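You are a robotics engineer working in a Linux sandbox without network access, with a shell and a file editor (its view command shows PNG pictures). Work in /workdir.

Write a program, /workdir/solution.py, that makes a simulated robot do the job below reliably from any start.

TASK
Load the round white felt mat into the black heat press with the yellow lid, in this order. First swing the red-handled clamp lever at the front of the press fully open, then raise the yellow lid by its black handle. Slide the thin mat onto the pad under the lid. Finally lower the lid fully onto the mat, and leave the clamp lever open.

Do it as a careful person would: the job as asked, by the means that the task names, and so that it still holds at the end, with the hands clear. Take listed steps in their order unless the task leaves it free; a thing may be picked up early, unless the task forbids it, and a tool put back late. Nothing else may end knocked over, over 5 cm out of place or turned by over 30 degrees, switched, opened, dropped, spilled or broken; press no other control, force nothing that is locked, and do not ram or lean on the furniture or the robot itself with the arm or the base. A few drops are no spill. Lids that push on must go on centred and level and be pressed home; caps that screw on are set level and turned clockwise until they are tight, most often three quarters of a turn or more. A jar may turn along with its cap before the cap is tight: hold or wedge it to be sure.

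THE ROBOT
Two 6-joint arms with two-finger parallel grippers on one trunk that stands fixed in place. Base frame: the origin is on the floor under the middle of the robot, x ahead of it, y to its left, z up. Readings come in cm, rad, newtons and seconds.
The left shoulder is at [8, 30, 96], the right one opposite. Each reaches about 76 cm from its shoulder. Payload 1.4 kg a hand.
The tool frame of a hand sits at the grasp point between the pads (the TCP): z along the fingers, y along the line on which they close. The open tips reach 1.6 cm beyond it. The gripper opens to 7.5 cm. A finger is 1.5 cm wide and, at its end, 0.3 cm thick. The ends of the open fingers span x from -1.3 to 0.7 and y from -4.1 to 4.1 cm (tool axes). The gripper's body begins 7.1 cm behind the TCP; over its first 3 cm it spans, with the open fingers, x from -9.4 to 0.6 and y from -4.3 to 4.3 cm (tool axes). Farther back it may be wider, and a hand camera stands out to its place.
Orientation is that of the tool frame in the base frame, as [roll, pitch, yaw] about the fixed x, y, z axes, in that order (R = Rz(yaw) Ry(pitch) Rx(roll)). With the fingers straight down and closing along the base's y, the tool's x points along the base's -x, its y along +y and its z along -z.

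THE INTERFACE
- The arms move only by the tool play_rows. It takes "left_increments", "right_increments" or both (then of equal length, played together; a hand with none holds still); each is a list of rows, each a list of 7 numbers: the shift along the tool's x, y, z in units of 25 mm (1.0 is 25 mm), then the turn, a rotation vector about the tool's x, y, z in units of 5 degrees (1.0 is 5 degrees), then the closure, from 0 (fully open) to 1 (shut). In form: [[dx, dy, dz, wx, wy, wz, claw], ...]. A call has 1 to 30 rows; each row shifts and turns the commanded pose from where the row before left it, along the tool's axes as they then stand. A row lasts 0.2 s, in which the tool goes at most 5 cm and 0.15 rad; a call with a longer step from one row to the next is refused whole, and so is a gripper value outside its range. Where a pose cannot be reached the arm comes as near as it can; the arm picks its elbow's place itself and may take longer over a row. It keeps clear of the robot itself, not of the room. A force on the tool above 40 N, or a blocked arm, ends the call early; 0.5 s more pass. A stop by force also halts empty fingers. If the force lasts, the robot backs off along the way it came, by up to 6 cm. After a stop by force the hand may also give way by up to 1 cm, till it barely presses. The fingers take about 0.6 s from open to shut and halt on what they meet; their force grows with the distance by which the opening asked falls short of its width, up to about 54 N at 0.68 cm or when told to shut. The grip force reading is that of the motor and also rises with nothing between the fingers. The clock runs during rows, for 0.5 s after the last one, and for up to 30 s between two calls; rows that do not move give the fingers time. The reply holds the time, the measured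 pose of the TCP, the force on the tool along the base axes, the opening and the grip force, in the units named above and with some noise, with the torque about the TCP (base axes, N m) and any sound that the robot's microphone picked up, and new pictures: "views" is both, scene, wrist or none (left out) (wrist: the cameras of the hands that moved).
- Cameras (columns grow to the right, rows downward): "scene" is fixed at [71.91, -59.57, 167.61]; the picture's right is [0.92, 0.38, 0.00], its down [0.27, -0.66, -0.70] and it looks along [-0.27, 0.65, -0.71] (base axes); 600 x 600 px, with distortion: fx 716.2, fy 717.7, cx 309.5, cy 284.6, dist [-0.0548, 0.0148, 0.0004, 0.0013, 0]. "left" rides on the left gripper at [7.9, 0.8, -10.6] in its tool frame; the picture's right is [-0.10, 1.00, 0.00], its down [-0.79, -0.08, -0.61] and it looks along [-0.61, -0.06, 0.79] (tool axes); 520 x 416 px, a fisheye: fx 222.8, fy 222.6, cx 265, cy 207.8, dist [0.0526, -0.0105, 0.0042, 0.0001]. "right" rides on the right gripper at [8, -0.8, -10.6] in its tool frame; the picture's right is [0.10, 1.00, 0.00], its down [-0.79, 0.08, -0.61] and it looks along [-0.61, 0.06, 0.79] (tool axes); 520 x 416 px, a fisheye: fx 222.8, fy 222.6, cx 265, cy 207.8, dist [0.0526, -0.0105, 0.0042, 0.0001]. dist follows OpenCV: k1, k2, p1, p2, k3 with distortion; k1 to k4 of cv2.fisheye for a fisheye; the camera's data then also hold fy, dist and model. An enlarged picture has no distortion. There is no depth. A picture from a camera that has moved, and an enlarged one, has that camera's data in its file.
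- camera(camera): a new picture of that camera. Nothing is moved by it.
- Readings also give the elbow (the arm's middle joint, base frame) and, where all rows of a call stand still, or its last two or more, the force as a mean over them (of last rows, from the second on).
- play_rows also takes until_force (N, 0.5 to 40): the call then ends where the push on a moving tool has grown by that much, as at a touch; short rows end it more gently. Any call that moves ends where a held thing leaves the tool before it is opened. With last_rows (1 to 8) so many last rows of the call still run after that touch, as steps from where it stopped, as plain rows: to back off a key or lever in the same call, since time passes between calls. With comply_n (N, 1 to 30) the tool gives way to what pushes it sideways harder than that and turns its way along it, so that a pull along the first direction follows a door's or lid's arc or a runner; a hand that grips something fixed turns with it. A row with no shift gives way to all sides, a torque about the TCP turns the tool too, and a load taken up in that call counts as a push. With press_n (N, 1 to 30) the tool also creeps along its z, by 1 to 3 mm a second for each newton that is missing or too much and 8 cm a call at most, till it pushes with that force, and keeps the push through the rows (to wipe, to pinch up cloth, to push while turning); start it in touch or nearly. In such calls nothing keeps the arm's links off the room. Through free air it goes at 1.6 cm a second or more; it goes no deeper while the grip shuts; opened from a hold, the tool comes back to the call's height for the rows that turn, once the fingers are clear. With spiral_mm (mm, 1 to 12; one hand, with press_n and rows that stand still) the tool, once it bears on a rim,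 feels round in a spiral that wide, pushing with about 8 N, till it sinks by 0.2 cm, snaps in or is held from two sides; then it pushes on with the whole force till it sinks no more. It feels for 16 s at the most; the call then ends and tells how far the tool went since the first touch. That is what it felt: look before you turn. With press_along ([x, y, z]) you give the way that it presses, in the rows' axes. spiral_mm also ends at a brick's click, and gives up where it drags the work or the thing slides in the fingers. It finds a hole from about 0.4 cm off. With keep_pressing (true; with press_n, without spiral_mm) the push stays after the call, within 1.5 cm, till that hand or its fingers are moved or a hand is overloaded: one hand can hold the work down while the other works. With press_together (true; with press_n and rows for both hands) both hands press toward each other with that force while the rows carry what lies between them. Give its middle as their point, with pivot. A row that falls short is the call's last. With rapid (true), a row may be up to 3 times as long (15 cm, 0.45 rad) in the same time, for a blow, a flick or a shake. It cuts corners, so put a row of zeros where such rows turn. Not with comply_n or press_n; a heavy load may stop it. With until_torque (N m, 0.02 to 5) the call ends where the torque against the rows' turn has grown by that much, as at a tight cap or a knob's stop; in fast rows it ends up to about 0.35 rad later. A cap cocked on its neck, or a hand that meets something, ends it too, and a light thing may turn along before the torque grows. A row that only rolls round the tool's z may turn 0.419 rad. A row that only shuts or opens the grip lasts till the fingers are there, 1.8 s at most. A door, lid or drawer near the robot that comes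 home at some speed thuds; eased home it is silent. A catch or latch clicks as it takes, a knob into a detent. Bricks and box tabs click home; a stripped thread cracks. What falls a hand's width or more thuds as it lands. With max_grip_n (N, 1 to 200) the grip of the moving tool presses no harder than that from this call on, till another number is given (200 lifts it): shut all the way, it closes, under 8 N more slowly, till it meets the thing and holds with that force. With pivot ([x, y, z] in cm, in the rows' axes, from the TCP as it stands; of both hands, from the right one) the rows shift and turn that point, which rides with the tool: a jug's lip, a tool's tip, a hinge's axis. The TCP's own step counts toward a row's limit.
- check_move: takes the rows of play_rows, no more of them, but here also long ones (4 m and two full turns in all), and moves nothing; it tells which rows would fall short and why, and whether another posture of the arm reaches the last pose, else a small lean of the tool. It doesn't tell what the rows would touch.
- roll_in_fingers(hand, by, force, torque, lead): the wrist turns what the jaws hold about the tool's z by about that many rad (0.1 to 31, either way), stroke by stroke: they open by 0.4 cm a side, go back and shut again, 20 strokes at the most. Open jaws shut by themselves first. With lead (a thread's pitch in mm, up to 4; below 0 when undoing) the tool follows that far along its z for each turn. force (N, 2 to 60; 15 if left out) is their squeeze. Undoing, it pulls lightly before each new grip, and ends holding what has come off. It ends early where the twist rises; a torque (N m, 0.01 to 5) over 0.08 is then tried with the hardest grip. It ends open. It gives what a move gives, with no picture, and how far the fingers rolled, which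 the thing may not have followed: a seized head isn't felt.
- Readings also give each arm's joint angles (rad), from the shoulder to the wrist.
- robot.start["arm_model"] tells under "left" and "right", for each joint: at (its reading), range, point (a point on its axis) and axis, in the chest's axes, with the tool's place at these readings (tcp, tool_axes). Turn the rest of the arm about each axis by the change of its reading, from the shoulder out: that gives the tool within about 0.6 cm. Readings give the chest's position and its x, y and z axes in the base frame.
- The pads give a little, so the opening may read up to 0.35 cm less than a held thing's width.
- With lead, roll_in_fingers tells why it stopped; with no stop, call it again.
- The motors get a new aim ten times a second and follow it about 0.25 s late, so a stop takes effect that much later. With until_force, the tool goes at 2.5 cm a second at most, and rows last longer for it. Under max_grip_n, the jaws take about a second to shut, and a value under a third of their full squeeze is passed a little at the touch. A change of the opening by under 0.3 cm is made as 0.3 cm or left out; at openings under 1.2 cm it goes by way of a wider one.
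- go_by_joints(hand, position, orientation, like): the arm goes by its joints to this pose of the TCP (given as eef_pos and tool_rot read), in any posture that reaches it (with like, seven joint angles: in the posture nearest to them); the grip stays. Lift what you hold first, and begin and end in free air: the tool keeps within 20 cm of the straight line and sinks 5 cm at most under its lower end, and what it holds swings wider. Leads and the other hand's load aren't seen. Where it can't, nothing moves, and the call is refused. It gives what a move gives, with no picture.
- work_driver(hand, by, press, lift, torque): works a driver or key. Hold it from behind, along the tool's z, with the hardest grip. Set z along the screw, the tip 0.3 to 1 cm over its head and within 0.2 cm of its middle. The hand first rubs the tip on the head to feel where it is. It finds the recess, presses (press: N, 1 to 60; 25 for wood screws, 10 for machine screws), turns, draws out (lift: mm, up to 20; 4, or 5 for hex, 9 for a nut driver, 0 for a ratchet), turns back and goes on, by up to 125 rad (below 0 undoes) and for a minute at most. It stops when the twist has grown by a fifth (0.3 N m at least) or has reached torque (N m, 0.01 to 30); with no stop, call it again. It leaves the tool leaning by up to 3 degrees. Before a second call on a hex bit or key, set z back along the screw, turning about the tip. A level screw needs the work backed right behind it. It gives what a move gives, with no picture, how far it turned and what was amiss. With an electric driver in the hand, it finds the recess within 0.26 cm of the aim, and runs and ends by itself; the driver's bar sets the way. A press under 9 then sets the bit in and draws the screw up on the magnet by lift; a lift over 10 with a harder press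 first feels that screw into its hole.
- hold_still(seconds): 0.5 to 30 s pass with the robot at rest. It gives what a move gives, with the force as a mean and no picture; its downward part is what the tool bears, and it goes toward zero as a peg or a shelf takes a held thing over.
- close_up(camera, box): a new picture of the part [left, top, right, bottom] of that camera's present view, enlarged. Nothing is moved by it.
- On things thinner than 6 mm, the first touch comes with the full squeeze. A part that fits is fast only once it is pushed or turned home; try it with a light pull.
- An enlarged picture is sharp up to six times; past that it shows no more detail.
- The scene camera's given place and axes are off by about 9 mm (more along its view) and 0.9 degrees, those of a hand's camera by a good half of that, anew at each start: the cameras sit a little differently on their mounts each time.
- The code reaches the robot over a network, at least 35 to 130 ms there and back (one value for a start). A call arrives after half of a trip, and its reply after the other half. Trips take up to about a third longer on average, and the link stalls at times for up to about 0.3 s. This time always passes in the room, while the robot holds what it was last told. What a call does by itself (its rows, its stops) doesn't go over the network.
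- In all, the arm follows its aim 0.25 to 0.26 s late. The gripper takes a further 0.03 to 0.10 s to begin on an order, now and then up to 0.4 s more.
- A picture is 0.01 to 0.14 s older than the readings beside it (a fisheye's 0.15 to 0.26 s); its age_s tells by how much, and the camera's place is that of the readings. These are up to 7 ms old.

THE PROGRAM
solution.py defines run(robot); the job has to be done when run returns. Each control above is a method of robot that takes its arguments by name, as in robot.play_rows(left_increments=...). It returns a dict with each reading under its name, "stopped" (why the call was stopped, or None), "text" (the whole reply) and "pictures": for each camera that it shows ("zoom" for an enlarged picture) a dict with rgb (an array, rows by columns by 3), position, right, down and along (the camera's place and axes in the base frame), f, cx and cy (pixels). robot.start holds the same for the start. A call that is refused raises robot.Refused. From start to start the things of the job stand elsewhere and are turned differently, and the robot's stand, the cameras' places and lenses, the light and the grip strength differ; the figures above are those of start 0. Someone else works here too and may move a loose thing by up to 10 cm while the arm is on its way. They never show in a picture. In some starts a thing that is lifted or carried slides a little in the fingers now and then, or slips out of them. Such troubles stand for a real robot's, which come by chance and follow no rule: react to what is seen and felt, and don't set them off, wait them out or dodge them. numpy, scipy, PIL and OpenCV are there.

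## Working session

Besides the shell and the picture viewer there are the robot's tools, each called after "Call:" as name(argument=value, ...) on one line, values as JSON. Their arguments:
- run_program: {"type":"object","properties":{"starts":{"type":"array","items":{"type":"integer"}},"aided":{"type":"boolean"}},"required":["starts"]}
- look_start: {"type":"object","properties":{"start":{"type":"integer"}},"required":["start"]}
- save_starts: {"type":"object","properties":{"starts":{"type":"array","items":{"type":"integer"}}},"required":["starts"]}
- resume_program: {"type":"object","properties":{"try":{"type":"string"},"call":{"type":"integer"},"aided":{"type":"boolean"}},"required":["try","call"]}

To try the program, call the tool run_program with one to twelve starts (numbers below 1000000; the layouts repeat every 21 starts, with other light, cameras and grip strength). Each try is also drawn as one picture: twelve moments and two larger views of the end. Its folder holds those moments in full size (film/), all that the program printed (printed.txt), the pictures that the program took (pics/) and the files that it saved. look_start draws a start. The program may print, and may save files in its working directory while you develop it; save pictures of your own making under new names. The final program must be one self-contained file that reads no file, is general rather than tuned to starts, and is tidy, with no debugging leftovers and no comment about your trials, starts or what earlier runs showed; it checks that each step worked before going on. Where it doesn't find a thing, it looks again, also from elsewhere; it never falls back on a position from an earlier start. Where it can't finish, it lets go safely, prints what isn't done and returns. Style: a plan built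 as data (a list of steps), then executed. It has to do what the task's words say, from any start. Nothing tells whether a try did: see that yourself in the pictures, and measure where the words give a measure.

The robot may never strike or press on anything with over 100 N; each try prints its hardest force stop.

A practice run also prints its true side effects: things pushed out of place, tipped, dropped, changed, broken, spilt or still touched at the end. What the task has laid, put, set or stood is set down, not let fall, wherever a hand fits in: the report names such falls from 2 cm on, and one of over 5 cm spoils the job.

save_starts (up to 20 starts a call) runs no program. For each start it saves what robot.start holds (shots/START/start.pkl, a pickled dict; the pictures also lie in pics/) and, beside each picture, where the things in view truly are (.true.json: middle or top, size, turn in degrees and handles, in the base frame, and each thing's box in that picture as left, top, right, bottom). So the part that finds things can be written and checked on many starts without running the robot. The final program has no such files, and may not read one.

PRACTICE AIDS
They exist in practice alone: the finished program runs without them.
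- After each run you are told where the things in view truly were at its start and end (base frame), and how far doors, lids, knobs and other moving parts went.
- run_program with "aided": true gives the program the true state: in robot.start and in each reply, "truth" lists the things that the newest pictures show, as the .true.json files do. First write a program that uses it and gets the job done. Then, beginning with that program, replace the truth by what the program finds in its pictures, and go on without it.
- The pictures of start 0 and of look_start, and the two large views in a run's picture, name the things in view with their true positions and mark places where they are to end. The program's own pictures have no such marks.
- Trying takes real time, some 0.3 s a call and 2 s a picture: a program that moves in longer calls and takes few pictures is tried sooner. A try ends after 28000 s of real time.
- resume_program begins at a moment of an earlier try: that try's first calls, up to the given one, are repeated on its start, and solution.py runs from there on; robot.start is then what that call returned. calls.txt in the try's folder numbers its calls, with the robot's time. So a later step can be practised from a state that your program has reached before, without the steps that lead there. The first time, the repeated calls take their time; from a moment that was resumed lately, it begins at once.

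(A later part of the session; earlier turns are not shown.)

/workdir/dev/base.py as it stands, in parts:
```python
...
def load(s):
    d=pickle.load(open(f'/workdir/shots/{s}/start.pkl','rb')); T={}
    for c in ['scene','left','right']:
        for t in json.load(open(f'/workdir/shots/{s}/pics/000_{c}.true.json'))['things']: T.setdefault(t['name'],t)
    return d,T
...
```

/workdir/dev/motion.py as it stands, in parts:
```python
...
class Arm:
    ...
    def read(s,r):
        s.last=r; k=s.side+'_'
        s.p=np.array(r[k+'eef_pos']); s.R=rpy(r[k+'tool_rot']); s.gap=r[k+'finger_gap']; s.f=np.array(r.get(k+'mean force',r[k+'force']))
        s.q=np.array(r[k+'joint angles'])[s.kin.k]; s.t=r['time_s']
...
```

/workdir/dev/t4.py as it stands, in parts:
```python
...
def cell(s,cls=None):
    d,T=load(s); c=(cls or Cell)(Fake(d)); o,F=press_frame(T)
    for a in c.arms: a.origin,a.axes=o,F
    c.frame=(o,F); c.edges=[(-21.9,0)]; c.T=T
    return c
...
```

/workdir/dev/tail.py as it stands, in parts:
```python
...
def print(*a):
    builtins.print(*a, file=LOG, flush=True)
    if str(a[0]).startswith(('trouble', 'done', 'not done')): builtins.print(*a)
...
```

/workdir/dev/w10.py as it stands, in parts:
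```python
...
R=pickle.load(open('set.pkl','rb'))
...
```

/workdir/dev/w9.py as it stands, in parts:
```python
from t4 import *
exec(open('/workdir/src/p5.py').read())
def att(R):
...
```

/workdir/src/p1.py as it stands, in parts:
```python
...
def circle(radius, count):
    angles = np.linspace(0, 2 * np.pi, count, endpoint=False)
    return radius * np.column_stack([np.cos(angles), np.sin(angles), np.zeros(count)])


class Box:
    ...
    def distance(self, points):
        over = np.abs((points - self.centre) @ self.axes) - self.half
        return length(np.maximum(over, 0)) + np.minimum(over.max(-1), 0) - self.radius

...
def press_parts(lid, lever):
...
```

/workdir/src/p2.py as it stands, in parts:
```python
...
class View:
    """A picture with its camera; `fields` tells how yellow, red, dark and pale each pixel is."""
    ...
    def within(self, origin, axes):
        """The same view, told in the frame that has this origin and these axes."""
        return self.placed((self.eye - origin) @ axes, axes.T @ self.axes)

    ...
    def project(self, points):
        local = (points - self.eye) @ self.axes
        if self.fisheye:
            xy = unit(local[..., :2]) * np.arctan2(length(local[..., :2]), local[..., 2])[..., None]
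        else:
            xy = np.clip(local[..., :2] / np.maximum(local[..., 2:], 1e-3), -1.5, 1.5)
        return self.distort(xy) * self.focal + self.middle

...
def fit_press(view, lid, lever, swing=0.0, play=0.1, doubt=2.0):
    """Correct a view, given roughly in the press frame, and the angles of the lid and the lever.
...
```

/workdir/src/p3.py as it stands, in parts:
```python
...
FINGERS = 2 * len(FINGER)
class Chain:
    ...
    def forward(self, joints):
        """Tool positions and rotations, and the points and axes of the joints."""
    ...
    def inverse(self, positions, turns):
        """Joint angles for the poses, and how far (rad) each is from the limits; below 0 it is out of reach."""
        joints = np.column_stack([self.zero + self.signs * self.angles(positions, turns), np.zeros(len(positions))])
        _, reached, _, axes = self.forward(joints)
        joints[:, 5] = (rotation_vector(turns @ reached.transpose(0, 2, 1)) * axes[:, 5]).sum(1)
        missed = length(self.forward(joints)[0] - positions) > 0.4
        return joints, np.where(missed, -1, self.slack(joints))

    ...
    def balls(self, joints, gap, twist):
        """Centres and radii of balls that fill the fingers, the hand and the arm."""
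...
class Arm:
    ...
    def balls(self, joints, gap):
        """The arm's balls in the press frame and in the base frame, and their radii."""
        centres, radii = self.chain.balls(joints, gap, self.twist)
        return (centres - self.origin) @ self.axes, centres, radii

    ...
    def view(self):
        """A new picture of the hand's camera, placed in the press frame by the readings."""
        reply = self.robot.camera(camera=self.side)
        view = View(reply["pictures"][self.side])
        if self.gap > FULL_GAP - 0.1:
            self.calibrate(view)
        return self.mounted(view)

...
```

```bash
cd /workdir; cat dev/lg.sh dev/sm.sh dev/st.sh; head -60 runs/044_start25/log.txt | cut -c1-220; ls runs/044_start25/pics | head -40
```

```text
#!/bin/bash
# short log of a try
grep -v "joints allow\|NOTE call.* taken\|^  look c.*fit\|^  survey c.*fit\|^  check press\|^  check arms\|^  near\|fingers c.*(5.2\|moment" /workdir/runs/$1/log.txt | sed 's/TRUE lever=65.0/T/; s/(the readings are.*//; s/; the commanded pose.*//; s/ tilt=0//' | cut -c1-150
#!/bin/bash
# one line per try of a run: lid strokes, draws, takes, lays, nudges, lowerings, stops, thuds
for d in /workdir/runs/$1_start*; do f=$d/log.txt
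echo "$(basename $d) lever=$(grep -c '^open the' $f) raise=$(grep -c '^raise' $f) draw=$(grep -c '^draw' $f) take=$(grep -c '^take the mat' $f) lay=$(grep -c '^lay' $f) nudge=$(grep -c '^slide' $f) lower=$(grep -c '^lower' $f) force=$(grep -c 'passed its limit' $f) slip=$(grep -c 'left the tool' $f) reach=$(grep -c 'out of reach' $f) thud=$(grep -c thud $f) nofit=$(grep -c ' None org\|survey c[0-9]* None' $f) up=$(grep 'lid_is_up True' $f | sed 's/.*TRUE//' | cut -c1-21) end=$(grep 'lid_is_down True' $f | sed 's/.*TRUE//; s/ tilt=0//')"
done
#!/bin/bash
# the lid strokes of a run
for d in /workdir/runs/$1_start*; do echo -n "$(basename $d):"; grep "stroke\|passed its\|check lid_is\|thud\|out of reach\|blocked" $d/log.txt | sed 's/check lid_is_.* TRUE lever=[0-9.]*//; s/mat=.*//; s/!! STOP call [0-9]* stopped in row \([0-9]*\).*blocked.*/BLOCK\1/; s/!! STOP call [0-9]* stopped in row \([0-9]*\).*/STOP\1/; s/!! NOTE.*out of reach.*/REACH/; s/!! NOTE.*thud.*/THUD/; s/stroke \(.\)[a-z]*/| \1/; s/lid=//' | tr '\n' ' ' | tr -s ' '; echo; done
  check press_is_located False lid=0.0 lever=0.0 TRUE lever=-0.0 lid=-0.0 mat=[-7.5 23.8  0.1] tilt=0
find the press and the table's edge
  survey c5 fit 0.72 0.84 0.50 lid -0.3 lever 0.0
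  look c6 r [-44.7  13.6  20. ](-43,61) fit 0.93 0.91 0.91 lid 0.1 lever 0.0 org [67.1 -7.4 81.2] tw [-1.4  4.3 -1.4]
  look c7 l [-2.8 55.8 20.7](-47,61) fit 0.86 0.83 0.72 lid -0.2 lever 0.0 org [68.2 -6.8 80.4] tw [ 0.7  4.7 -2.8]
  -> c7 t=11.3 Fmax=4 lid=0.0 held=None
  check press_is_located True lid=0.0 lever=0.0 TRUE lever=-0.0 lid=-0.0 mat=[-7.5 23.8  0.1] tilt=0
  survey c8 fit 0.70 0.82 0.41 lid -0.4 lever -0.3
  check lever_is_open False lid=0.0 lever=0.0 TRUE lever=-0.0 lid=-0.0 mat=[-7.5 23.8  0.1] tilt=0
open the clamp lever
  look c10 r [-19.5  -0.2  24.6](2,50) fit 0.90 0.95 0.91 lid 0.2 lever -0.0 org [66.8 -7.4 81. ] tw [-3.1  3.7  0.7]
  fingers c18 (0, 15) gap 1.97 at [-15.28   0.12  18.89]
  fingers c21 (5.2,) gap 5.19 at [-24.89  -0.02   9.86]
  -> c22 t=40.5 Fmax=10 lid=0.0 held=None
  survey c23 fit 0.71 0.82 0.56 lid -0.4 lever 66.7
  check lever_is_open True lid=0.0 lever=65.0 TRUE lever=65.0 lid=-0.0 mat=[-7.5 23.8  0.1] tilt=0
  survey c24 fit 0.72 0.83 0.59 lid -0.4 lever 66.6
  check lid_is_up False lid=0.0 lever=65.0 TRUE lever=65.0 lid=-0.0 mat=[-7.5 23.8  0.1] tilt=0
raise the lid
  stroke left (-68,0) [ 0.   55.58]
  look c28 l [-8.4 11.4 14.4](-66,-1) None org [68.2 -6.8 80.4] tw [ 0.7  4.7 -2.8]
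trouble: the left hand did not get to its place
  check raise_lid False lid=0.0 lever=65.0 TRUE lever=65.0 lid=-0.0 mat=[-7.5 23.8  0.1] tilt=0
  survey c34 fit 0.65 0.79 0.59 lid -0.5 lever 66.5
  check lid_is_up False lid=0.0 lever=65.0 TRUE lever=65.0 lid=-0.0 mat=[-7.5 23.8  0.1] tilt=0
raise the lid
  stroke left (-68,0) [ 0.   55.58]
  look c36 l [-9.8 11.4 14.4](-67,-1) None org [68.2 -6.8 80.4] tw [ 0.7  4.7 -2.8]
   !! STOP call 38 stopped in row 1 (left hand): the force on the tool passed its limit at 45 N (the readings are from after the stop); the commanded pose is now the measured one
trouble: the left arm met something
  check raise_lid False lid=0.0 lever=65.0 TRUE lever=65.0 lid=-0.0 mat=[-7.5 23.8  0.1] tilt=0
  survey c42 fit 0.67 0.80 0.62 lid -0.4 lever 66.3
  check lid_is_up False lid=0.0 lever=65.0 TRUE lever=65.0 lid=-0.0 mat=[-7.5 23.8  0.1] tilt=0
raise the lid
  stroke left (-68,0) [ 0.   55.58]
  look c44 l [-10.   10.8  14.4](-68,-1) None org [68.2 -6.8 80.4] tw [ 0.7  4.7 -2.8]
trouble: the left hand did not get to its place
  check raise_lid False lid=0.0 lever=65.0 TRUE lever=65.0 lid=-0.0 mat=[-7.5 23.8  0.1] tilt=0
  survey c51 fit 0.66 0.79 0.59 lid -0.5 lever 66.5
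  check lid_is_up False lid=0.0 lever=65.0 TRUE lever=65.0 lid=-0.0 mat=[-7.5 23.8  0.1] tilt=0
raise the lid
  stroke left (-68,0) [ 0.   55.58]
  look c53 l [-9.9 11.1 14.4](-68,-1) None org [68.2 -6.8 80.4] tw [ 0.7  4.7 -2.8]
trouble: the left hand did not get to its place
  check raise_lid False lid=0.0 lever=65.0 TRUE lever=65.0 lid=-0.0 mat=[-7.5 23.8  0.1] tilt=0
  survey c60 fit 0.66 0.80 0.56 lid -0.4 lever 66.4
  check lid_is_up False lid=0.0 lever=65.0 TRUE lever=65.0 lid=-0.0 mat=[-7.5 23.8  0.1] tilt=0
raise the lid
  stroke left (-68,0) [ 0.   55.58]
  look c62 l [-9.9 10.9 14.4](-69,-1) None org [68.2 -6.8 80.4] tw [ 0.7  4.7 -2.8]
trouble: the left hand did not get to its place
  check raise_lid False lid=0.0 lever=65.0 TRUE lever=65.0 lid=-0.0 mat=[-7.5 23.8  0.1] tilt=0
  survey c69 fit 0.66 0.79 0.56 lid -0.5 lever 66.4
  check lid_is_up False lid=0.0 lever=65.0 TRUE lever=65.0 lid=-0.0 mat=[-7.5 23.8  0.1] tilt=0
raise the lid
  stroke left (-68,0) [ 0.   55.58]
  look c71 l [-9.9 11.  14.4](-68,-1) None org [68.2 -6.8 80.4] tw [ 0.7  4.7 -2.8]
trouble: the left hand did not get to its place
  check raise_lid False lid=0.0 lever=65.0 TRUE lever=65.0 lid=-0.0 mat=[-7.5 23.8  0.1] tilt=0
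  survey c78 fit 0.66 0.79 0.59 lid -0.4 lever 66.5
000_left.json
000_left.png
000_right.json
000_right.png
000_scene.json
000_scene.png
006_scene.json
006_scene.png
007_right.json
007_right.png
008_left.json
008_left.png
009_scene.json
009_scene.png
012_right.json
012_right.png
028_scene.json
028_scene.png
029_scene.json
029_scene.png
034_left.json
034_left.png
041_scene.json
041_scene.png
043_left.json
043_left.png
050_scene.json
050_scene.png
052_left.json
052_left.png
060_scene.json
060_scene.png
062_left.json
062_left.png
070_scene.json
070_scene.png
072_left.json
072_left.png
080_scene.json
080_scene.png
```

```bash
cd /workdir; cat runs/044_start31/log.txt | cut -c1-200 | tail -n +45
```

```text
  -> c66 t=116.4 Fmax=8 lid=54.3 held=None
  look c67 r [-20.4  24.1   8.2](0,68) fit 0.85 0.57 0.00 lid 54.3 lever 65.0 org [ 52.  -52.9  80.4] tw [-0.1  1.6  0.8]
  mat [-17.33  24.02   0.3 ] TRUE lever=65.0 lid=55.1 mat=[-17.4  23.9   0.1] tilt=0
take the mat
  look c69 r [-24.8  28.2  10.8](-50,40) fit 0.90 0.98 0.00 lid 54.2 lever 65.0 org [ 51.4 -52.5  79.7] tw [ 0.2  1.2 -0.2]
  near [-17.41  24.04   0.3 ] TRUE lever=65.0 lid=55.1 mat=[-17.4  23.9   0.1] tilt=0
  near [-17.39  24.02   0.3 ] TRUE lever=65.0 lid=55.1 mat=[-17.4  23.9   0.1] tilt=0
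  near [-17.39  24.05   0.3 ] TRUE lever=65.0 lid=55.1 mat=[-17.4  23.9   0.1] tilt=0
  fingers c80 (0, 12.0) gap 2.7 at [-23.74  26.63   0.64]
  fingers c82 (0,) gap 0.2 at [-16.99  27.02  12.11]
  -> c82 t=141.2 Fmax=5 lid=54.3 held=[-2.  0.  8.]
lay the mat on the pad
  look c85 r [-16.7  25.2  13.4](-30,19) fit 0.84 0.93 0.00 lid 54.4 lever 65.0 org [ 51.5 -52.8  80.3] tw [-0.5  0.7 -1.9]
  survey c86 fit 0.74 0.83 0.40 lid 54.5 lever 65.1
  look c89 r [-11.3  17.2  13. ](-44,16) fit 0.80 0.92 0.00 lid 54.5 lever 65.0 org [ 51.5 -52.9  80.2] tw [-1.1  0.7 -1.3]
  fingers c94 (2.2,) gap 2.2 at [-7.45 12.15 11.47]
  -> c96 t=159.0 Fmax=4 lid=54.3 held=None
  look c97 r [-10.   15.9  14.6](-58,15) fit 0.83 0.91 0.00 lid 54.6 lever 65.0 org [ 51.5 -52.7  80.1] tw [-0.7  0.8 -1.6]
  mat [-1.81  7.45  7.5 ] TRUE lever=65.0 lid=55.0 mat=[-1.9  7.6  7.3] tilt=0
slide the mat to the middle of the pad
  nudge right (-70,36) [-1.4 18.1  6.6] [-1.7 11.4  6.6] outside
  look c99 r [-3.5 23.1 14. ](-72,34) fit 0.78 0.88 0.65 lid 54.8 lever 65.1 org [ 51.7 -52.9  80.3] tw [ 0.9 -0.9 -0.8]
  near [-1.96  7.98  7.5 ] TRUE lever=65.0 lid=55.0 mat=[-1.9  7.6  7.3] tilt=0
  -> c113 t=179.0 Fmax=9 lid=54.3 held=None
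  look c114 r [-3.6 16.9 13.5](-71,38) fit 0.72 0.62 0.60 lid 54.4 lever 65.1 org [ 51.8 -52.8  80.4] tw [ 1.2  0.2 -0.6]
  mat [1.08 0.15 7.5 ] TRUE lever=65.0 lid=55.0 mat=[0.9 0.4 7.3] tilt=0
  nudge right (-20,36) [2.1 9.8 7.2] [2.  8.8 7.2] pad
slide the mat to the middle of the pad
  nudge right (-20,36) [2.1 9.8 7.2] [2.  8.8 7.2] pad
  look c116 r [-2.5 11.9 13.7](-19,38) fit 0.72 0.67 0.00 lid 54.6 lever 65.0 org [ 51.7 -53.1  81. ] tw [-0.   1.5  0.7]
  near [1.04 0.31 7.5 ] TRUE lever=65.0 lid=55.0 mat=[0.9 0.4 7.3] tilt=0
   !! NOTE call 118 the right forearm leant on something, up to 8 N
   !! STOP call 119 stopped in row 1 (right hand): the force on the tool passed its limit at 40 N (the readings are from after the stop); the commanded pose is now the measured one
   !! NOTE call 119 the right forearm leant on something, up to 17 N
trouble: the right arm met something
  check centre_mat False lid=54.3 lever=65.0 TRUE lever=65.0 lid=54.9 mat=[0.9 0.4 7.3] tilt=0
  look c123 r [-1.7 11.3 12.6](-20,34) fit 0.77 0.93 0.00 lid 54.3 lever 65.0 org [ 52. -53.  81.] tw [0.  1.5 0.5]
  mat [0.84 0.33 7.5 ] TRUE lever=65.0 lid=54.9 mat=[0.9 0.4 7.3] tilt=0
  nudge right (-20,36) [2.5 9.9 7.2] [2.3 8.7 7.2] pad
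slide the mat to the middle of the pad
  nudge right (-20,36) [2.5 9.9 7.2] [2.3 8.7 7.2] pad
  look c125 r [-2.5 11.6 13.7](-20,37) fit 0.77 0.91 0.00 lid 54.2 lever 65.0 org [ 52.2 -53.   81.1] tw [-0.   1.4  0.3]
  near [0.74 0.36 7.5 ] TRUE lever=65.0 lid=54.8 mat=[0.9 0.4 7.3] tilt=0
   !! STOP call 131 stopped in row 3 (right hand): the force on the tool passed its limit at 40 N (the readings are from after the stop); the commanded pose is now the measured one
trouble: the right arm met something
  check centre_mat False lid=54.3 lever=65.0 TRUE lever=65.0 lid=54.9 mat=[0.9 0.4 7.3] tilt=0
  look c135 r [-4.3 12.5 15.9](-20,37) fit 0.79 0.57 0.00 lid 54.5 lever 65.0 org [ 51.8 -53.   81. ] tw [0.1 1.4 0.7]
  mat [1.06 0.33 7.5 ] TRUE lever=65.0 lid=54.9 mat=[0.9 0.4 7.3] tilt=0
  nudge right (-20,36) [ 2.1 10.   7.2] [2.  8.8 7.2] pad
slide the mat to the middle of the pad
  nudge right (-20,36) [ 2.1 10.   7.2] [2.  8.8 7.2] pad
  look c137 r [-2.9 12.1 14.3](-20,37) fit 0.77 0.68 0.00 lid 54.5 lever 65.0 org [ 51.8 -53.2  81. ] tw [-0.   1.6  0.7]
  near [1.07 0.29 7.5 ] TRUE lever=65.0 lid=54.9 mat=[0.9 0.4 7.3] tilt=0
   !! NOTE call 144 the right forearm leant on something, up to 9 N
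   !! NOTE call 145 the right forearm leant on something, up to 12 N
   !! NOTE call 146 the right forearm leant on something, up to 17 N
   !! NOTE call 147 the right forearm leant on something, up to 13 N
   !! NOTE call 148 the right forearm leant on something, up to 14 N
   !! NOTE call 149 the right forearm leant on something, up to 11 N
   !! NOTE call 150 the right forearm leant on something, up to 18 N
   !! NOTE call 151 the right forearm leant on something, up to 26 N
   !! NOTE call 152 the right forearm leant on something, up to 34 N
   !! NOTE call 152 hardest press of base, trunk or arm so far: 34 N
   !! STOP call 153 stopped in row 3 (right hand): the arm was blocked (forearm on something outside); the commanded pose is now the measured one
   !! NOTE call 153 the right forearm leant on something, up to 40 N
   !! NOTE call 153 hardest press of base, trunk or arm so far: 40 N
   !! NOTE call 154 the right forearm leant on something, up to 5 N
   !! NOTE call 154 hardest press of base, trunk or arm so far: 40 N
trouble: the fingertips do not slide
   !! NOTE call 155 hardest press of base, trunk or arm so far: 40 N
   !! NOTE call 156 hardest press of base, trunk or arm so far: 40 N
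  check centre_mat False lid=54.3 lever=65.0 TRUE lever=65.0 lid=54.8 mat=[0.9 0.4 7.3] tilt=0
  look c157 r [-1.3 12.8 11.3](-13,37) fit 0.62 0.65 0.00 lid 54.3 lever 65.0 org [ 52.  -53.5  80.5] tw [-0.2  2.8  1.5]
  survey c158 fit 0.64 0.78 0.00 lid 54.2 lever 65.0
   !! NOTE call 159 hardest press of base, trunk or arm so far: 40 N
  look c160 r [-27.6   4.1  29.7](-9,44) fit 0.76 0.75 0.73 lid 54.8 lever 65.0 org [ 51.6 -53.7  80.4] tw [-1.3  1.4  2.3]
  mat [0.9  0.39 7.5 ] TRUE lever=65.0 lid=54.8 mat=[0.9 0.4 7.3] tilt=0
  nudge right (-20,36) [2.6 9.9 7.2] [2.4 8.7 7.2] pad
slide the mat to the middle of the pad
  nudge right (-20,36) [2.6 9.9 7.2] [2.4 8.7 7.2] pad
   !! NOTE call 161 hardest press of base, trunk or arm so far: 40 N
  look c162 r [-2.5 11.1 14.8](-21,37) fit 0.76 0.82 0.00 lid 54.2 lever 65.0 org [ 52.  -53.2  80.5] tw [-0.2  2.6  1.2]
   !! NOTE call 163 hardest press of base, trunk or arm so far: 40 N
   !! NOTE call 164 hardest press of base, trunk or arm so far: 40 N
  near [1.04 0.47 7.5 ] TRUE lever=65.0 lid=54.8 mat=[0.9 0.4 7.3] tilt=0
   !! NOTE call 165 hardest press of base, trunk or arm so far: 40 N
   !! NOTE call 166 the right forearm leant on something, up to 9 N
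   !! NOTE call 166 hardest press of base, trunk or arm so far: 40 N
   !! NOTE call 167 the right forearm leant on something, up to 10 N
   !! NOTE call 167 hardest press of base, trunk or arm so far: 40 N
   !! NOTE call 168 the right forearm leant on something, up to 11 N
   !! NOTE call 168 hardest press of base, trunk or arm so far: 40 N
   !! NOTE call 169 the right forearm leant on something, up to 11 N
   !! NOTE call 169 hardest press of base, trunk or arm so far: 40 N
   !! NOTE call 170 the right forearm leant on something, up to 11 N
   !! NOTE call 170 hardest press of base, trunk or arm so far: 40 N
   !! NOTE call 171 the right forearm leant on something, up to 7 N
   !! NOTE call 171 hardest press of base, trunk or arm so far: 40 N
   !! NOTE call 172 the right forearm leant on something, up to 13 N
   !! NOTE call 172 hardest press of base, trunk or arm so far: 40 N
   !! NOTE call 173 the right forearm leant on something, up to 18 N
   !! NOTE call 173 hardest press of base, trunk or arm so far: 40 N
   !! NOTE call 174 the right forearm leant on something, up to 24 N
   !! NOTE call 174 hardest press of base, trunk or arm so far: 40 N
   !! NOTE call 175 the right forearm leant on something, up to 31 N
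   !! NOTE call 175 hardest press of base, trunk or arm so far: 40 N
   !! STOP call 176 stopped in row 3 (right hand): the arm was blocked (forearm on something outside); the commanded pose is now the measured one
   !! NOTE call 176 the right forearm leant on something, up to 39 N
   !! NOTE call 176 hardest press of base, trunk or arm so far: 40 N
   !! NOTE call 177 the right forearm leant on something, up to 6 N
   !! NOTE call 177 hardest press of base, trunk or arm so far: 40 N
trouble: the fingertips do not slide
   !! NOTE call 178 hardest press of base, trunk or arm so far: 40 N
   !! NOTE call 179 hardest press of base, trunk or arm so far: 40 N
  check centre_mat False lid=54.3 lever=65.0 TRUE lever=65.0 lid=54.5 mat=[0.9 0.4 7.3] tilt=0
  look c180 r [-0.4 12.9 11.1](-10,36) fit 0.65 0.57 0.00 lid 54.2 lever 65.0 org [ 51.9 -53.5  80.6] tw [-0.2  2.6  1.4]
  mat [1.75 0.2  7.5 ] TRUE lever=65.0 lid=54.5 mat=[0.9 0.4 7.3] tilt=0
slide the mat to the middle of the pad
  nudge right (-20,36) [2.1 9.9 7.2] [2.1 8.9 7.2] pad
   !! NOTE call 181 hardest press of base, trunk or arm so far: 40 N
  look c182 r [-2.8 11.4 14. ](-20,37) fit 0.70 0.78 0.00 lid 54.1 lever 65.0 org [ 51.9 -53.3  80.4] tw [-0.2  2.9  1.4]
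   !! NOTE call 183 hardest press of base, trunk or arm so far: 40 N
  near [1.18 0.3  7.5 ] TRUE lever=65.0 lid=54.5 mat=[0.9 0.4 7.3] tilt=0
   !! NOTE call 184 hardest press of base, trunk or arm so far: 40 N
   !! NOTE call 185 the right forearm leant on something, up to 7 N
   !! NOTE call 185 hardest press of base, trunk or arm so far: 40 N
   !! NOTE call 186 the right forearm leant on something, up to 8 N
   !! NOTE call 186 hardest press of base, trunk or arm so far: 40 N
   !! NOTE call 187 the right forearm leant on something, up to 8 N
   !! NOTE call 187 hardest press of base, trunk or arm so far: 40 N
   !! NOTE call 188 the right forearm leant on something, up to 7 N
   !! NOTE call 188 hardest press of base, trunk or arm so far: 40 N
   !! NOTE call 189 the right forearm leant on something, up to 6 N
   !! NOTE call 189 hardest press of base, trunk or arm so far: 40 N
   !! NOTE call 190 the right forearm leant on something, up to 9 N
   !! NOTE call 190 hardest press of base, trunk or arm so far: 40 N
   !! NOTE call 191 the right forearm leant on something, up to 13 N
   !! NOTE call 191 hardest press of base, trunk or arm so far: 40 N
   !! NOTE call 192 the right forearm leant on something, up to 17 N
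   !! NOTE call 192 hardest press of base, trunk or arm so far: 40 N
   !! NOTE call 193 the right forearm leant on something, up to 20 N
   !! NOTE call 193 hardest press of base, trunk or arm so far: 40 N
   !! NOTE call 194 the right forearm leant on something, up to 26 N
   !! NOTE call 194 hardest press of base, trunk or arm so far: 40 N
   !! NOTE call 195 the right forearm leant on something, up to 32 N
   !! NOTE call 195 hardest press of base, trunk or arm so far: 40 N
   !! NOTE call 196 the right forearm leant on something, up to 32 N
   !! NOTE call 196 hardest press of base, trunk or arm so far: 40 N
  wiped to [ 2.3 11.1  8. ] for [2.1 8.9 7.2]
   !! NOTE call 197 hardest press of base, trunk or arm so far: 40 N
  -> c197 t=275.6 Fmax=26 lid=54.3 held=None
  look c198 r [-2.1 11.6 15.1](-20,36) fit 0.74 0.89 0.00 lid 53.9 lever 65.0 org [ 51.9 -53.4  80.4] tw [-0.3  2.9  1.2]
  mat [1.12 0.38 7.5 ] TRUE lever=65.0 lid=54.0 mat=[0.9 0.4 7.3] tilt=0
  nudge right (-20,36) [ 2.1 10.   7.2] [2.  8.8 7.2] pad
slide the mat to the middle of the pad
  nudge right (-20,36) [ 2.1 10.   7.2] [2.  8.8 7.2] pad
   !! NOTE call 199 hardest press of base, trunk or arm so far: 40 N
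  look c200 r [-2.6 11.8 14.4](-20,37) fit 0.71 0.91 0.00 lid 54.0 lever 65.0 org [ 51.9 -53.5  80.3] tw [-0.2  3.2  1.3]
   !! NOTE call 201 hardest press of base, trunk or arm so far: 40 N
   !! NOTE call 202 hardest press of base, trunk or arm so far: 40 N
   !! NOTE call 203 hardest press of base, trunk or arm so far: 40 N
  near [1.28 0.32 7.5 ] TRUE lever=65.0 lid=54.0 mat=[0.9 0.4 7.3] tilt=0
   !! NOTE call 204 the right forearm leant on something, up to 5 N
   !! NOTE call 204 hardest press of base, trunk or arm so far: 40 N
   !! NOTE call 205 the right forearm leant on something, up to 11 N
   !! NOTE call 205 hardest press of base, trunk or arm so far: 40 N
   !! NOTE call 206 the right forearm leant on something, up to 12 N
   !! NOTE call 206 hardest press of base, trunk or arm so far: 40 N
   !! NOTE call 207 the right forearm leant on something, up to 14 N
   !! NOTE call 207 hardest press of base, trunk or arm so far: 40 N
   !! NOTE call 208 the right forearm leant on something, up to 15 N
   !! NOTE call 208 hardest press of base, trunk or arm so far: 40 N
   !! NOTE call 209 the right forearm leant on something, up to 16 N
   !! NOTE call 209 hardest press of base, trunk or arm so far: 40 N
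   !! NOTE call 210 the right forearm leant on something, up to 10 N
   !! NOTE call 210 hardest press of base, trunk or arm so far: 40 N
   !! NOTE call 211 the right forearm leant on something, up to 15 N
   !! NOTE call 211 hardest press of base, trunk or arm so far: 40 N
   !! NOTE call 212 the right forearm leant on something, up to 19 N
   !! NOTE call 212 hardest press of base, trunk or arm so far: 40 N
   !! NOTE call 213 the right forearm leant on something, up to 24 N
   !! NOTE call 213 hardest press of base, trunk or arm so far: 40 N
   !! NOTE call 214 the right forearm leant on something, up to 30 N
   !! NOTE call 214 hardest press of base, trunk or arm so far: 40 N
   !! STOP call 215 stopped in row 3 (right hand): the arm was blocked (forearm on something outside); the commanded pose is now the measured one
   !! NOTE call 215 the right forearm leant on something, up to 37 N
   !! NOTE call 215 hardest press of base, trunk or arm so far: 40 N
   !! NOTE call 216 the right forearm leant on something, up to 9 N
   !! NOTE call 216 hardest press of base, trunk or arm so far: 40 N
trouble: the fingertips do not slide
   !! NOTE call 217 hardest press of base, trunk or arm so far: 40 N
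   !! NOTE call 218 hardest press of base, trunk or arm so far: 40 N
  check centre_mat False lid=54.3 lever=65.0 TRUE lever=65.0 lid=53.8 mat=[0.9 0.4 7.3] tilt=0
  look c219 r [-0.6 13.  11.2](-10,34) fit 0.68 0.60 0.00 lid 54.3 lever 65.0 org [ 51.7 -53.6  80.5] tw [0.3 3.  1.4]
  mat [1.95 0.07 7.5 ] TRUE lever=65.0 lid=53.8 mat=[0.9 0.4 7.3] tilt=0
slide the mat to the middle of the pad
trouble: no hand can get at the mat's rim
   !! NOTE call 220 hardest press of base, trunk or arm so far: 40 N
   !! NOTE call 221 hardest press of base, trunk or arm so far: 40 N
  check centre_mat False lid=54.3 lever=65.0 TRUE lever=65.0 lid=53.8 mat=[0.9 0.4 7.3] tilt=0
  look c222 r [-3.7 13.5 13.6](-10,33) fit 0.76 0.87 0.00 lid 53.9 lever 65.0 org [ 51.9 -53.5  80.5] tw [-0.1  2.7  1.3]
  mat [1.09 0.35 7.5 ] TRUE lever=65.0 lid=53.8 mat=[0.9 0.4 7.3] tilt=0
  survey c223 fit 0.67 0.79 0.05 lid 53.3 lever 66.4
  check lid_is_down False lid=53.3 lever=65.0 TRUE lever=65.0 lid=53.8 mat=[0.9 0.4 7.3] tilt=0
lower the lid
  stroke right (-60,0) [53.26  2.31]
   !! NOTE call 224 hardest press of base, trunk or arm so far: 40 N
   !! NOTE call 225 hardest press of base, trunk or arm so far: 40 N
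  look c226 r [ 0.8  9.7 32.5](-69,23) fit 0.84 0.80 0.00 lid 53.0 lever 65.0 org [ 51.8 -52.8  80.5] tw [-0.3  1.  -0.8]
   !! NOTE call 227 hardest press of base, trunk or arm so far: 40 N
   !! NOTE call 228 hardest press of base, trunk or arm so far: 40 N
  look c229 r [ 0.7 10.3 32.2](-71,23) fit 0.83 0.78 0.00 lid 53.1 lever 65.0 org [ 51.9 -52.7  80.4] tw [-0.2  0.9 -1.1]
  survey c230 fit 0.47 0.33 0.47 lid 53.4 lever 65.0
   !! NOTE call 231 hardest press of base, trunk or arm so far: 40 N
   !! NOTE call 232 hardest press of base, trunk or arm so far: 40 N
   !! NOTE call 233 hardest press of base, trunk or arm so far: 40 N
  fingers c233 (0,) gap 2.09 at [ 2.08  5.88 30.25]
   !! NOTE call 234 hardest press of base, trunk or arm so far: 40 N
   !! NOTE call 235 hardest press of base, trunk or arm so far: 40 N
   !! NOTE call 236 hardest press of base, trunk or arm so far: 40 N
   !! NOTE call 237 hardest press of base, trunk or arm so far: 40 N
  fingers c237 (5.2,) gap 5.19 at [-7.93  5.88 14.09]
   !! NOTE call 238 hardest press of base, trunk or arm so far: 40 N
  -> c238 t=331.3 Fmax=13 lid=1.5 held=None
  survey c239 fit 0.79 0.91 0.45 lid 1.2 lever 65.6
  check lid_is_down False lid=1.2 lever=65.0 TRUE lever=65.0 lid=1.6 mat=[0.9 0.4 7.3] tilt=0
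lower the lid
  stroke right (-60,0) [1.18 0.  ]
   !! NOTE call 240 hardest press of base, trunk or arm so far: 40 N
  look c241 r [-9.6 10.5 14.1](-61,0) fit 0.67 0.75 0.33 lid 1.5 lever 64.9 org [ 51.5 -52.8  80.5] tw [ 0.5  0.6 -1.2]
   !! NOTE call 242 hardest press of base, trunk or arm so far: 40 N
   !! NOTE call 243 hardest press of base, trunk or arm so far: 40 N
   !! NOTE call 244 hardest press of base, trunk or arm so far: 40 N
   !! NOTE call 245 hardest press of base, trunk or arm so far: 40 N
   !! NOTE call 246 hardest press of base, trunk or arm so far: 40 N
   !! NOTE call 247 hardest press of base, trunk or arm so far: 40 N
   !! NOTE call 248 hardest press of base, trunk or arm so far: 40 N
   !! NOTE call 249 hardest press of base, trunk or arm so far: 40 N
  fingers c249 (0,) gap 2.09 at [-7.63  6.09 13.69]
   !! NOTE call 250 hardest press of base, trunk or arm so far: 40 N
   !! NOTE call 251 hardest press of base, trunk or arm so far: 40 N
   !! NOTE call 252 hardest press of base, trunk or arm so far: 40 N
   !! NOTE call 253 hardest press of base, trunk or arm so far: 40 N
  fingers c253 (5.2,) gap 5.19 at [-7.69  6.14 13.13]
   !! NOTE call 254 hardest press of base, trunk or arm so far: 40 N
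  -> c254 t=350.2 Fmax=12 lid=0.0 held=None
  survey c255 fit 0.78 0.87 0.45 lid -0.2 lever 65.5
  check lid_is_down True lid=0.0 lever=65.0 TRUE lever=65.0 lid=0.2 mat=[0.9 0.4 7.3] tilt=0
  check arms_are_folded False lid=0.0 lever=65.0 TRUE lever=65.0 lid=0.2 mat=[0.9 0.4 7.3] tilt=0
take the hands away
   !! NOTE call 256 hardest press of base, trunk or arm so far: 40 N
  -> c256 t=356.8 Fmax=6 lid=0.0 held=None
  check arms_are_folded True lid=0.0 lever=65.0 TRUE lever=65.0 lid=0.2 mat=[0.9 0.4 7.3] tilt=0
done: the mat lies on the pad, the lid is down and the clamp lever is open
```

```bash
cd /workdir; grep -l "leant" runs/*/log.txt; ls runs/044_start31 runs/044_start31/film; sed -n 1,3p runs/044_start31/calls.txt | cut -c1-300; grep -n "^ *1\(19\|2[0-9]\|5[0-9]\|6[0-9]\)" runs/044_start31/calls.txt | cut -c1-160 | head -30; cat dev/t4.py
```

```text
runs/039_start7/log.txt
runs/044_start31/log.txt
runs/044_start31:
calls.txt
film
film.png
log.txt
mounts.pkl
pics
printed.txt
solution.py

runs/044_start31/film:
00_0s.png
01_25s.png
02_44s.png
03_72s.png
04_92s.png
05_113s.png
06_144s.png
07_172s.png
08_215s.png
09_276s.png
10_331s.png
11_357s.png
1 1.4 s go_by_joints
2 2.8 s go_by_joints
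3 9.9 s play_rows
119:119 187.1 s play_rows
120:120 187.9 s go_by_joints
121:121 188.8 s play_rows
122:122 190.0 s play_rows
123:123 190.1 s camera
124:124 191.8 s play_rows
125:125 191.9 s camera
126:126 193.0 s play_rows
127:127 193.8 s play_rows
128:128 194.6 s play_rows
129:129 195.5 s play_rows
150:150 216.0 s play_rows
151:151 217.0 s play_rows
152:152 218.1 s play_rows
153:153 219.2 s play_rows
154:154 220.1 s go_by_joints
155:155 220.9 s play_rows
156:156 222.1 s play_rows
157:157 222.2 s camera
158:158 222.7 s camera
159:159 228.3 s play_rows
160:160 228.4 s camera
161:161 234.2 s play_rows
162:162 234.3 s camera
163:163 235.3 s play_rows
164:164 236.2 s play_rows
165:165 237.8 s play_rows
166:166 238.7 s play_rows
167:167 239.5 s play_rows
168:168 240.3 s play_rows
import sys,time
from base import load,press_frame
exec(''.join(open(f'/workdir/src/p{i}.py').read() for i in(1,2,3,4)))
np.set_printoptions(precision=2,suppress=True,linewidth=200)
class Fake:
    Refused=KeyError
    def __init__(s,d): s.start=d
    def go_by_joints(s,**k): raise KeyError
def cell(s,cls=None):
    d,T=load(s); c=(cls or Cell)(Fake(d)); o,F=press_frame(T)
    for a in c.arms: a.origin,a.axes=o,F
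    c.frame=(o,F); c.edges=[(-21.9,0)]; c.T=T
    return c
if __name__=='__main__':
  for s in(0,1,12,9):
    c=cell(s)
    for a in c.arms:
        p=a.chain.forward(REST[None])[0][0]
        t=time.time(); r=c.route(a,REST,7.5)
        print(s,a.side,p,(p-a.origin)@a.axes,c.room(a,np.array([a.joints,REST]),7.5),len(r),round(time.time()-t,2),[round(c.rate(a,[P],7.5),1) for P in LOOKOUTS])
```

```bash
cd /workdir; ls runs/044_start31/pics/*.png | tr '\n' ' ' | sed 's/runs.044_start31.pics.//g'; cat dev/mont.py
```

```text
000_left.png 000_right.png 000_scene.png 006_scene.png 007_right.png 008_left.png 009_scene.png 012_right.png 028_scene.png 029_scene.png 033_right.png 045_scene.png 046_right.png 049_right.png 061_scene.png 062_right.png 063_right.png 064_scene.png 067_right.png 074_right.png 081_right.png 084_right.png 092_right.png 095_right.png 103_right.png 104_scene.png 107_right.png 116_right.png 119_right.png 135_right.png 138_right.png 145_right.png 147_right.png 158_right.png 160_right.png 182_right.png 183_scene.png 185_right.png 187_right.png 207_right.png 209_right.png 227_right.png 229_right.png 249_right.png 252_right.png 253_scene.png 256_right.png 259_right.png 260_scene.png 270_scene.png 272_right.png 287_scene.png import sys
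from PIL import Image, ImageDraw
def mont(files,out,cols=None,w=None):
    ims=[Image.open(f).convert('RGB') for f in files]
    if w: ims=[i.resize((w,int(i.height*w/i.width)),Image.LANCZOS) for i in ims]
    cols=cols or min(len(ims),3); W=max(i.width for i in ims); H=max(i.height for i in ims)
    M=Image.new('RGB',(W*cols,H*((len(ims)+cols-1)//cols)))
    for k,(i,f) in enumerate(zip(ims,files)):
        ImageDraw.Draw(i).text((2,2),f.split('/')[-1],fill=(0,255,255)); M.paste(i,((k%cols)*W,(k//cols)*H))
    M.save(out)
if __name__=='__main__':
    mont(sys.argv[3:],'/workdir/m.png',int(sys.argv[1]),int(sys.argv[2]))
```

```bash
cd /workdir; python3 dev/mont.py 2 700 runs/044_start31/pics/183_scene.png runs/044_start31/pics/253_scene.png; grep -n "leant" runs/039_start7/log.txt | head
```

```text
1:   !! NOTE call 1 the left forearm leant on something, up to 5 N
2:   !! NOTE call 2 the left forearm leant on something, up to 5 N
5:   !! NOTE call 3 the left forearm leant on something, up to 6 N
6:   !! NOTE call 4 the left forearm leant on something, up to 5 N
```

View /workdir/m.png

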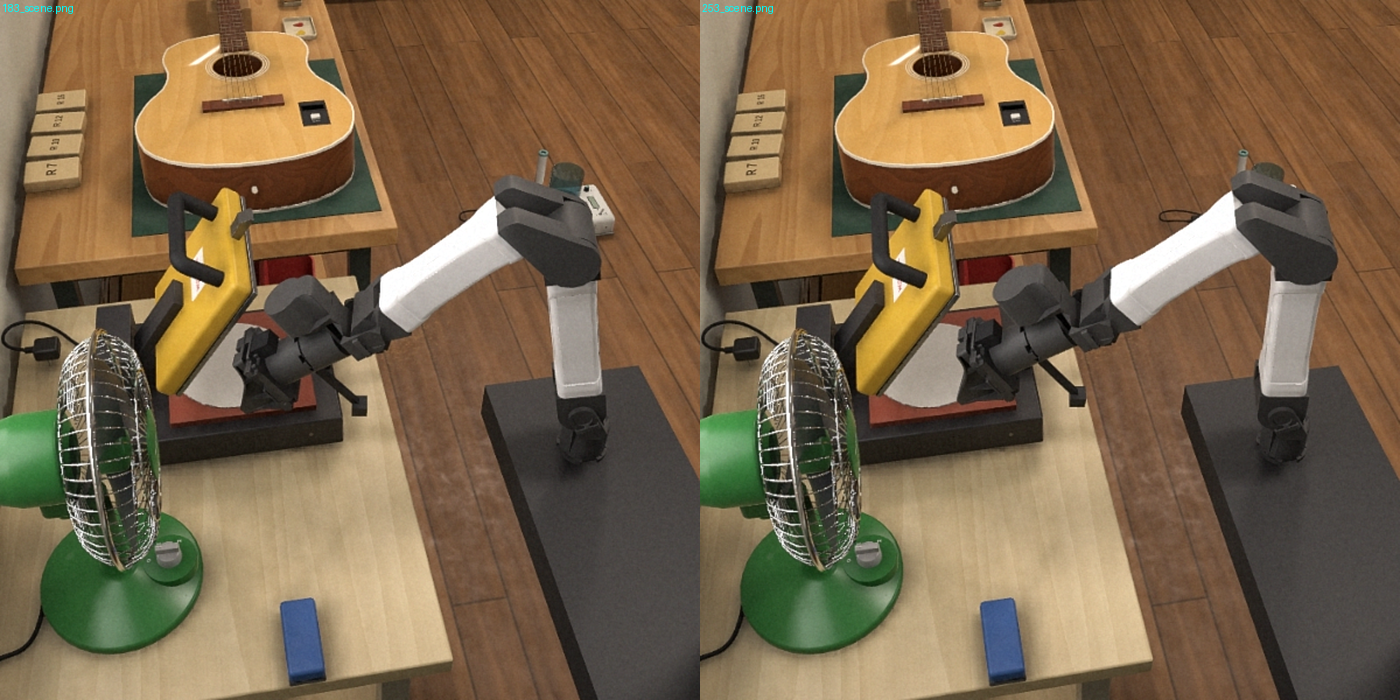

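```bash
cd /workdir; cat dev/ov.py; cat dev/base.py; cat runs/044_start31/pics/182_right.json; cat runs/044_start31/pics/000_right.json; ls dev
```

```text
import sys,json,pickle,time
sys.path.insert(0,'/workdir/dev')
from base import load,press_frame
from PIL import Image
exec(''.join(open(f'/workdir/src/p{i}.py').read() for i in(1,2,3)))
np.set_printoptions(precision=2,suppress=True,linewidth=200)
def pic(run,name):
    d=json.load(open(f'/workdir/runs/{run}/pics/{name}.json')); d=d.get('camera',d) if isinstance(d.get('camera'),dict) else d
    d['rgb']=np.array(Image.open(f'/workdir/runs/{run}/pics/{name}.png').convert('RGB')); return d
def draw(rgb,view,edges,ok=None,k=2):
    im=cv2.resize(rgb,None,fx=k,fy=k,interpolation=cv2.INTER_CUBIC)
    px=view.project(edges.points); sh=view.shows(px)
    for i,p in enumerate(px):
        c=(0,0,255) if not sh[i] else ((0,255,0) if ok is None or ok[i] else (255,0,255))
        cv2.circle(im,tuple(int(x) for x in np.round((p+.5)*k-.5)),2,c,-1)
    return im
def sheet(ims,cols,out='/workdir/m.png'):
    h,w=ims[0].shape[:2]; M=np.zeros((h*((len(ims)+cols-1)//cols),w*cols,3),np.uint8)
    for i,m in enumerate(ims): M[i//cols*h:i//cols*h+h,i%cols*w:i%cols*w+w]=m
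    Image.fromarray(M).save(out)
import numpy as np, cv2, pickle, json
from scipy.spatial.transform import Rotation as Rot

def unit(v):
    v=np.asarray(v,float); return v/np.linalg.norm(v)
def rv(v): return Rot.from_rotvec(np.asarray(v,float)).as_matrix()
def logr(R): return Rot.from_matrix(R).as_rotvec()
def rpy(a): return Rot.from_euler('xyz',a).as_matrix()
def to_rpy(R): return Rot.from_matrix(R).as_euler('xyz')
def frame(z,y):
    z=unit(z); y=unit(np.asarray(y,float)-z*np.dot(y,z)); return np.column_stack([np.cross(y,z),y,z])
def axis_rot(a,t):
    K=np.array([[0,-a[2],a[1]],[a[2],0,-a[0]],[-a[1],a[0],0]])
    return np.eye(3)+np.sin(t)*K+(1-np.cos(t))*K@K

class Kin:
    def __init__(s,start,side):
        m=start['arm_model'][side]; C=np.array(start['chest axes']).T; c=np.array(start['chest position'])
        k=[i for i,a in enumerate(m['axis']) if np.linalg.norm(a)>0.5]; s.k=k
        s.at=np.array(m['at'])[k]; s.lim=np.array(m['range'])[k]
        s.pt=np.array(m['point'])[k]@C.T+c; s.ax=np.array([unit(a) for a in np.array(m['axis'])[k]@C.T])
        s.p0=C@np.array(m['tcp'])+c; U,_,V=np.linalg.svd(C@np.array(m['tool_axes']).T); s.R0=U@V
    def fk(s,q,full=False):
        R=np.eye(3); t=np.zeros(3); P=[];A=[]
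        for i in range(6):
            P.append(R@s.pt[i]+t); A.append(R@s.ax[i])
            Ri=axis_rot(s.ax[i],q[i]-s.at[i]); t=t+R@(s.pt[i]-Ri@s.pt[i]); R=R@Ri
        p=R@s.p0+t; Rt=R@s.R0
        return (p,Rt,np.array(P),np.array(A)) if full else (p,Rt)
    def ik(s,p,R,q,margin=0.0,it=60):
        q=np.array(q,float); lo=s.lim[:,0]+margin; hi=s.lim[:,1]-margin
        for _ in range(it):
            pc,Rc,P,A=s.fk(q,True)
            e=np.r_[p-pc,20*logr(R@Rc.T)]
            if np.linalg.norm(e)<0.02: break
            J=np.vstack([np.cross(A,pc-P).T,20*A.T])
            d=J.T@np.linalg.solve(J@J.T+1.0*np.eye(6),e)
            q=np.clip(q+d*min(1,0.4/max(abs(d).max(),1e-9)),lo,hi)
        pc,Rc=s.fk(q)
        return q,np.linalg.norm(np.r_[p-pc,20*logr(R@Rc.T)])

class Cam:
    def __init__(s,d):
        s.rgb=d.get('rgb'); s.p=np.array(d['position'],float)
        U,_,V=np.linalg.svd(np.column_stack([d['right'],d['down'],d['along']])); s.R=U@V
        s.K=np.array([[d['f'],0,d['cx']],[0,d.get('fy',d['f']),d['cy']],[0,0,1.]])
        s.model=d.get('model'); s.dist=np.array(d.get('dist',[0,0,0,0,0]),float)
    def proj(s,X):
        Y=(np.atleast_2d(X)-s.p)@s.R
        if s.model=='fisheye':
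            r=np.hypot(Y[:,0],Y[:,1])+1e-12; t=np.arctan2(r,Y[:,2]); k=s.dist
            td=t*(1+k[0]*t**2+k[1]*t**4+k[2]*t**6+k[3]*t**8); xy=Y[:,:2]*(td/r)[:,None]
        else:
            x=Y[:,0]/Y[:,2]; y=Y[:,1]/Y[:,2]; r2=x*x+y*y; k1,k2,p1,p2,k3=s.dist
            g=1+k1*r2+k2*r2**2+k3*r2**3
            xy=np.c_[x*g+2*p1*x*y+p2*(r2+2*x*x),y*g+p1*(r2+2*y*y)+2*p2*x*y]
        return xy*[s.K[0,0],s.K[1,1]]+s.K[:2,2]
    def rays(s,uv):
        uv=np.atleast_2d(np.asarray(uv,float)); xy=(uv-s.K[:2,2])/[s.K[0,0],s.K[1,1]]
        if s.model=='fisheye':
            td=np.hypot(xy[:,0],xy[:,1])+1e-12; t=td.copy(); k=s.dist
            for _ in range(8): t=td/(1+k[0]*t**2+k[1]*t**4+k[2]*t**6+k[3]*t**8)
            Y=np.c_[xy*(np.sin(t)/td)[:,None],np.cos(t)]
        else:
            n=cv2.undistortPoints(uv.reshape(-1,1,2),s.K,s.dist).reshape(-1,2)
            Y=np.c_[n,np.ones(len(n))]; Y/=np.linalg.norm(Y,axis=1)[:,None]
        return Y@s.R.T
    def on_z(s,uv,z):
        r=s.rays(uv); return s.p+r*((z-s.p[2])/r[:,2])[:,None]

def load(s):
    d=pickle.load(open(f'/workdir/shots/{s}/start.pkl','rb')); T={}
    for c in ['scene','left','right']:
        for t in json.load(open(f'/workdir/shots/{s}/pics/000_{c}.true.json'))['things']: T.setdefault(t['name'],t)
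    return d,T
def press_frame(T):
    h=T['heat press']; a=np.radians(h['yaw']+90); u=np.array([np.cos(a),np.sin(a),0]); v=np.array([-u[1],u[0],0])
    o=np.array(h['centre'])-3*u; o[2]=h['foot_top_z'][0]
    return o,np.column_stack([u,v,[0,0,1]])
{"position": [37.56, -38.45, 91.16], "right": [0.1651, 0.9812, -0.0998], "down": [-0.0474, 0.1089, 0.993], "along": [0.9852, -0.1592, 0.0646], "f": 222.8, "cx": 265.0, "cy": 207.8, "fy": 222.6, "dist": [0.0526, -0.0105, 0.0042, 0.0001], "model": "fisheye", "age_s": 0.19}{"position": [10.86, -63.24, 99.79], "right": [-0.0938, 0.9953, -0.0223], "down": [0.7833, 0.0876, 0.6154], "along": [0.6146, 0.0402, -0.7878], "f": 222.8, "cx": 265.0, "cy": 207.8, "fy": 222.6, "dist": [0.0526, -0.0105, 0.0042, 0.0001], "model": "fisheye", "age_s": 0.177}ba.py
base.py
beam.py
coll.py
e1.py
e2.py
e3.py
e4.py
e5.py
e6.py
e7.py
e8.py
e9.py
ed.py
items.pkl
lg.sh
meas1.py
meas2.py
mk.py
mk.sh
mkset.py
mont.py
motion.py
o10.pkl
ok.py
ov.py
reach1.py
reach2.py
s_lid.py
s_lid2.py
s_lid3.py
s_pick.py
s_pick2.py
s_pick3.py
s_pick4.py
s_post.py
sceneviews.pkl
set.pkl
sm.sh
st.sh
stiff.py
t1.py
t2.py
t3.py
t4.py
t5.py
t6.py
t7.py
t8.py
t9.py
tail.py
u1.py
u2.py
u3.py
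u4.py
u5.py
u6.py
u7.py
u8.py
v1.py
v2.py
v3.py
v4.py
v5.py
v6.py
v7.py
v8.py
v9.py
vis.py
w1.py
w10.py
w2.py
w3.py
w4.py
w5.py
w6.py
w7.py
w8.py
w9.py
x.py
y.py
```

```bash
cd /workdir/dev; cat > x1.py <<'E'
from t4 import *
import json
from PIL import Image
exec(open('/workdir/src/p5.py').read())
def pic(run,name):
    d=json.load(open(f'/workdir/runs/{run}/pics/{name}.json')); d['rgb']=np.array(Image.open(f'/workdir/runs/{run}/pics/{name}.png').convert('RGB')); return d
c=cell(31,Job); a=c.arms[0]; c.lid=54.5; c.lever=65
v0=View(c.robot.start['pictures']['right']).within(*a.read)   # nominal mount
ims=[]
for rn,sn in (('182_right','183_scene'),('252_right','253_scene')):
    v=View(pic('044_start31',rn)); R=v.axes@v0.axes.T; p=v.eye-R@v0.eye
    j,sl=a.chain.inverse(p[None],R[None]); print(j,sl,(p-a.origin)@a.axes)
    S=pic('044_start31',sn); sv=fit_press(View(S).within(*c.frame),54.5,65,2,1,2.0); print(sv[1:])
    cs,_,r=a.balls(j,0)
    K=4; im=cv2.resize(S['rgb'],None,fx=K,fy=K,interpolation=cv2.INTER_CUBIC)
    for q,rr in zip(cs[0],r):
        px=sv.view.project(q); d=(q-sv.view.eye)@sv.view.axes[:,2]
        cv2.circle(im,tuple(int(x) for x in (px+.5)*K),int(rr/d*sv.view.focal[0]*K),(0,255,0),1)
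    P=(a.chain.forward(j)[2][0]-a.origin)@a.axes
    for i,q in enumerate(P): cv2.putText(im,str(i),tuple(int(x) for x in (sv.view.project(q)+.5)*K),0,0.8,(255,0,0),2)
    print(P)
    for b in press_parts(54.5,65): 
        d=b.distance(cs[0])-r; print(b.name,round(d.min(),1),d.argmin(),end='; ')
    ims.append(im[160*K:380*K,130*K:380*K])
Image.fromarray(np.hstack(ims)).save('/workdir/m.png')
print(a.chain.wrist,a.chain.links,len(r),FINGERS)
E
python3 x1.py
```

```text
[[-0.23  0.19  2.17 -0.19  1.57 -0.02]] [0.89] [-1.3  12.31 11.88]
(np.float64(54.44083584231974), np.float64(64.90989081654398), np.float64(0.6341463414634146), np.float64(0.7659574468085106), np.float64(0.0))
[[-46.01  23.01  11.92]
 [-44.06  22.55  16.01]
 [-39.31  21.43  41.95]
 [-18.29  16.47  28.93]
 [-10.16  14.55  28.08]
 [ -9.46  14.37  22.83]]
base 4.1 43; controls 17.3 43; hinge 15.5 15; pad 3.7 14; plate 1.9 27; lid 2.7 27; label 8.6 28; beam 11.3 27; tongue 9.7 28; handle 11.7 28; handle 5.9 28; handle 16.5 28; bail 11.5 43; lever 13.2 43; lever 13.9 43; [[-0.24  0.04  2.28 -0.21  1.52 -0.06]] [0.77] [-3.73 13.07 14.16]
(np.float64(53.82932098267513), np.float64(65.08622793221689), np.float64(0.6660808435852372), np.float64(0.7822085889570553), np.float64(0.075))
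[[-46.01  23.01  11.92]
 [-44.07  22.53  16.01]
 [-43.16  22.3   42.39]
 [-21.75  16.97  30.19]
 [-13.61  14.94  29.81]
 [-12.58  14.87  24.62]]
base 6.2 43; controls 17.8 43; hinge 18.0 15; pad 6.1 14; plate 3.3 27; lid 4.1 27; label 10.9 27; beam 14.4 27; tongue 10.2 28; handle 12.6 27; handle 7.1 28; handle 17.6 28; bail 11.8 43; lever 13.4 43; lever 13.3 43; [ -4.4    0.   -16.63] [26.4  25.22  7.4 ] 53 28
```

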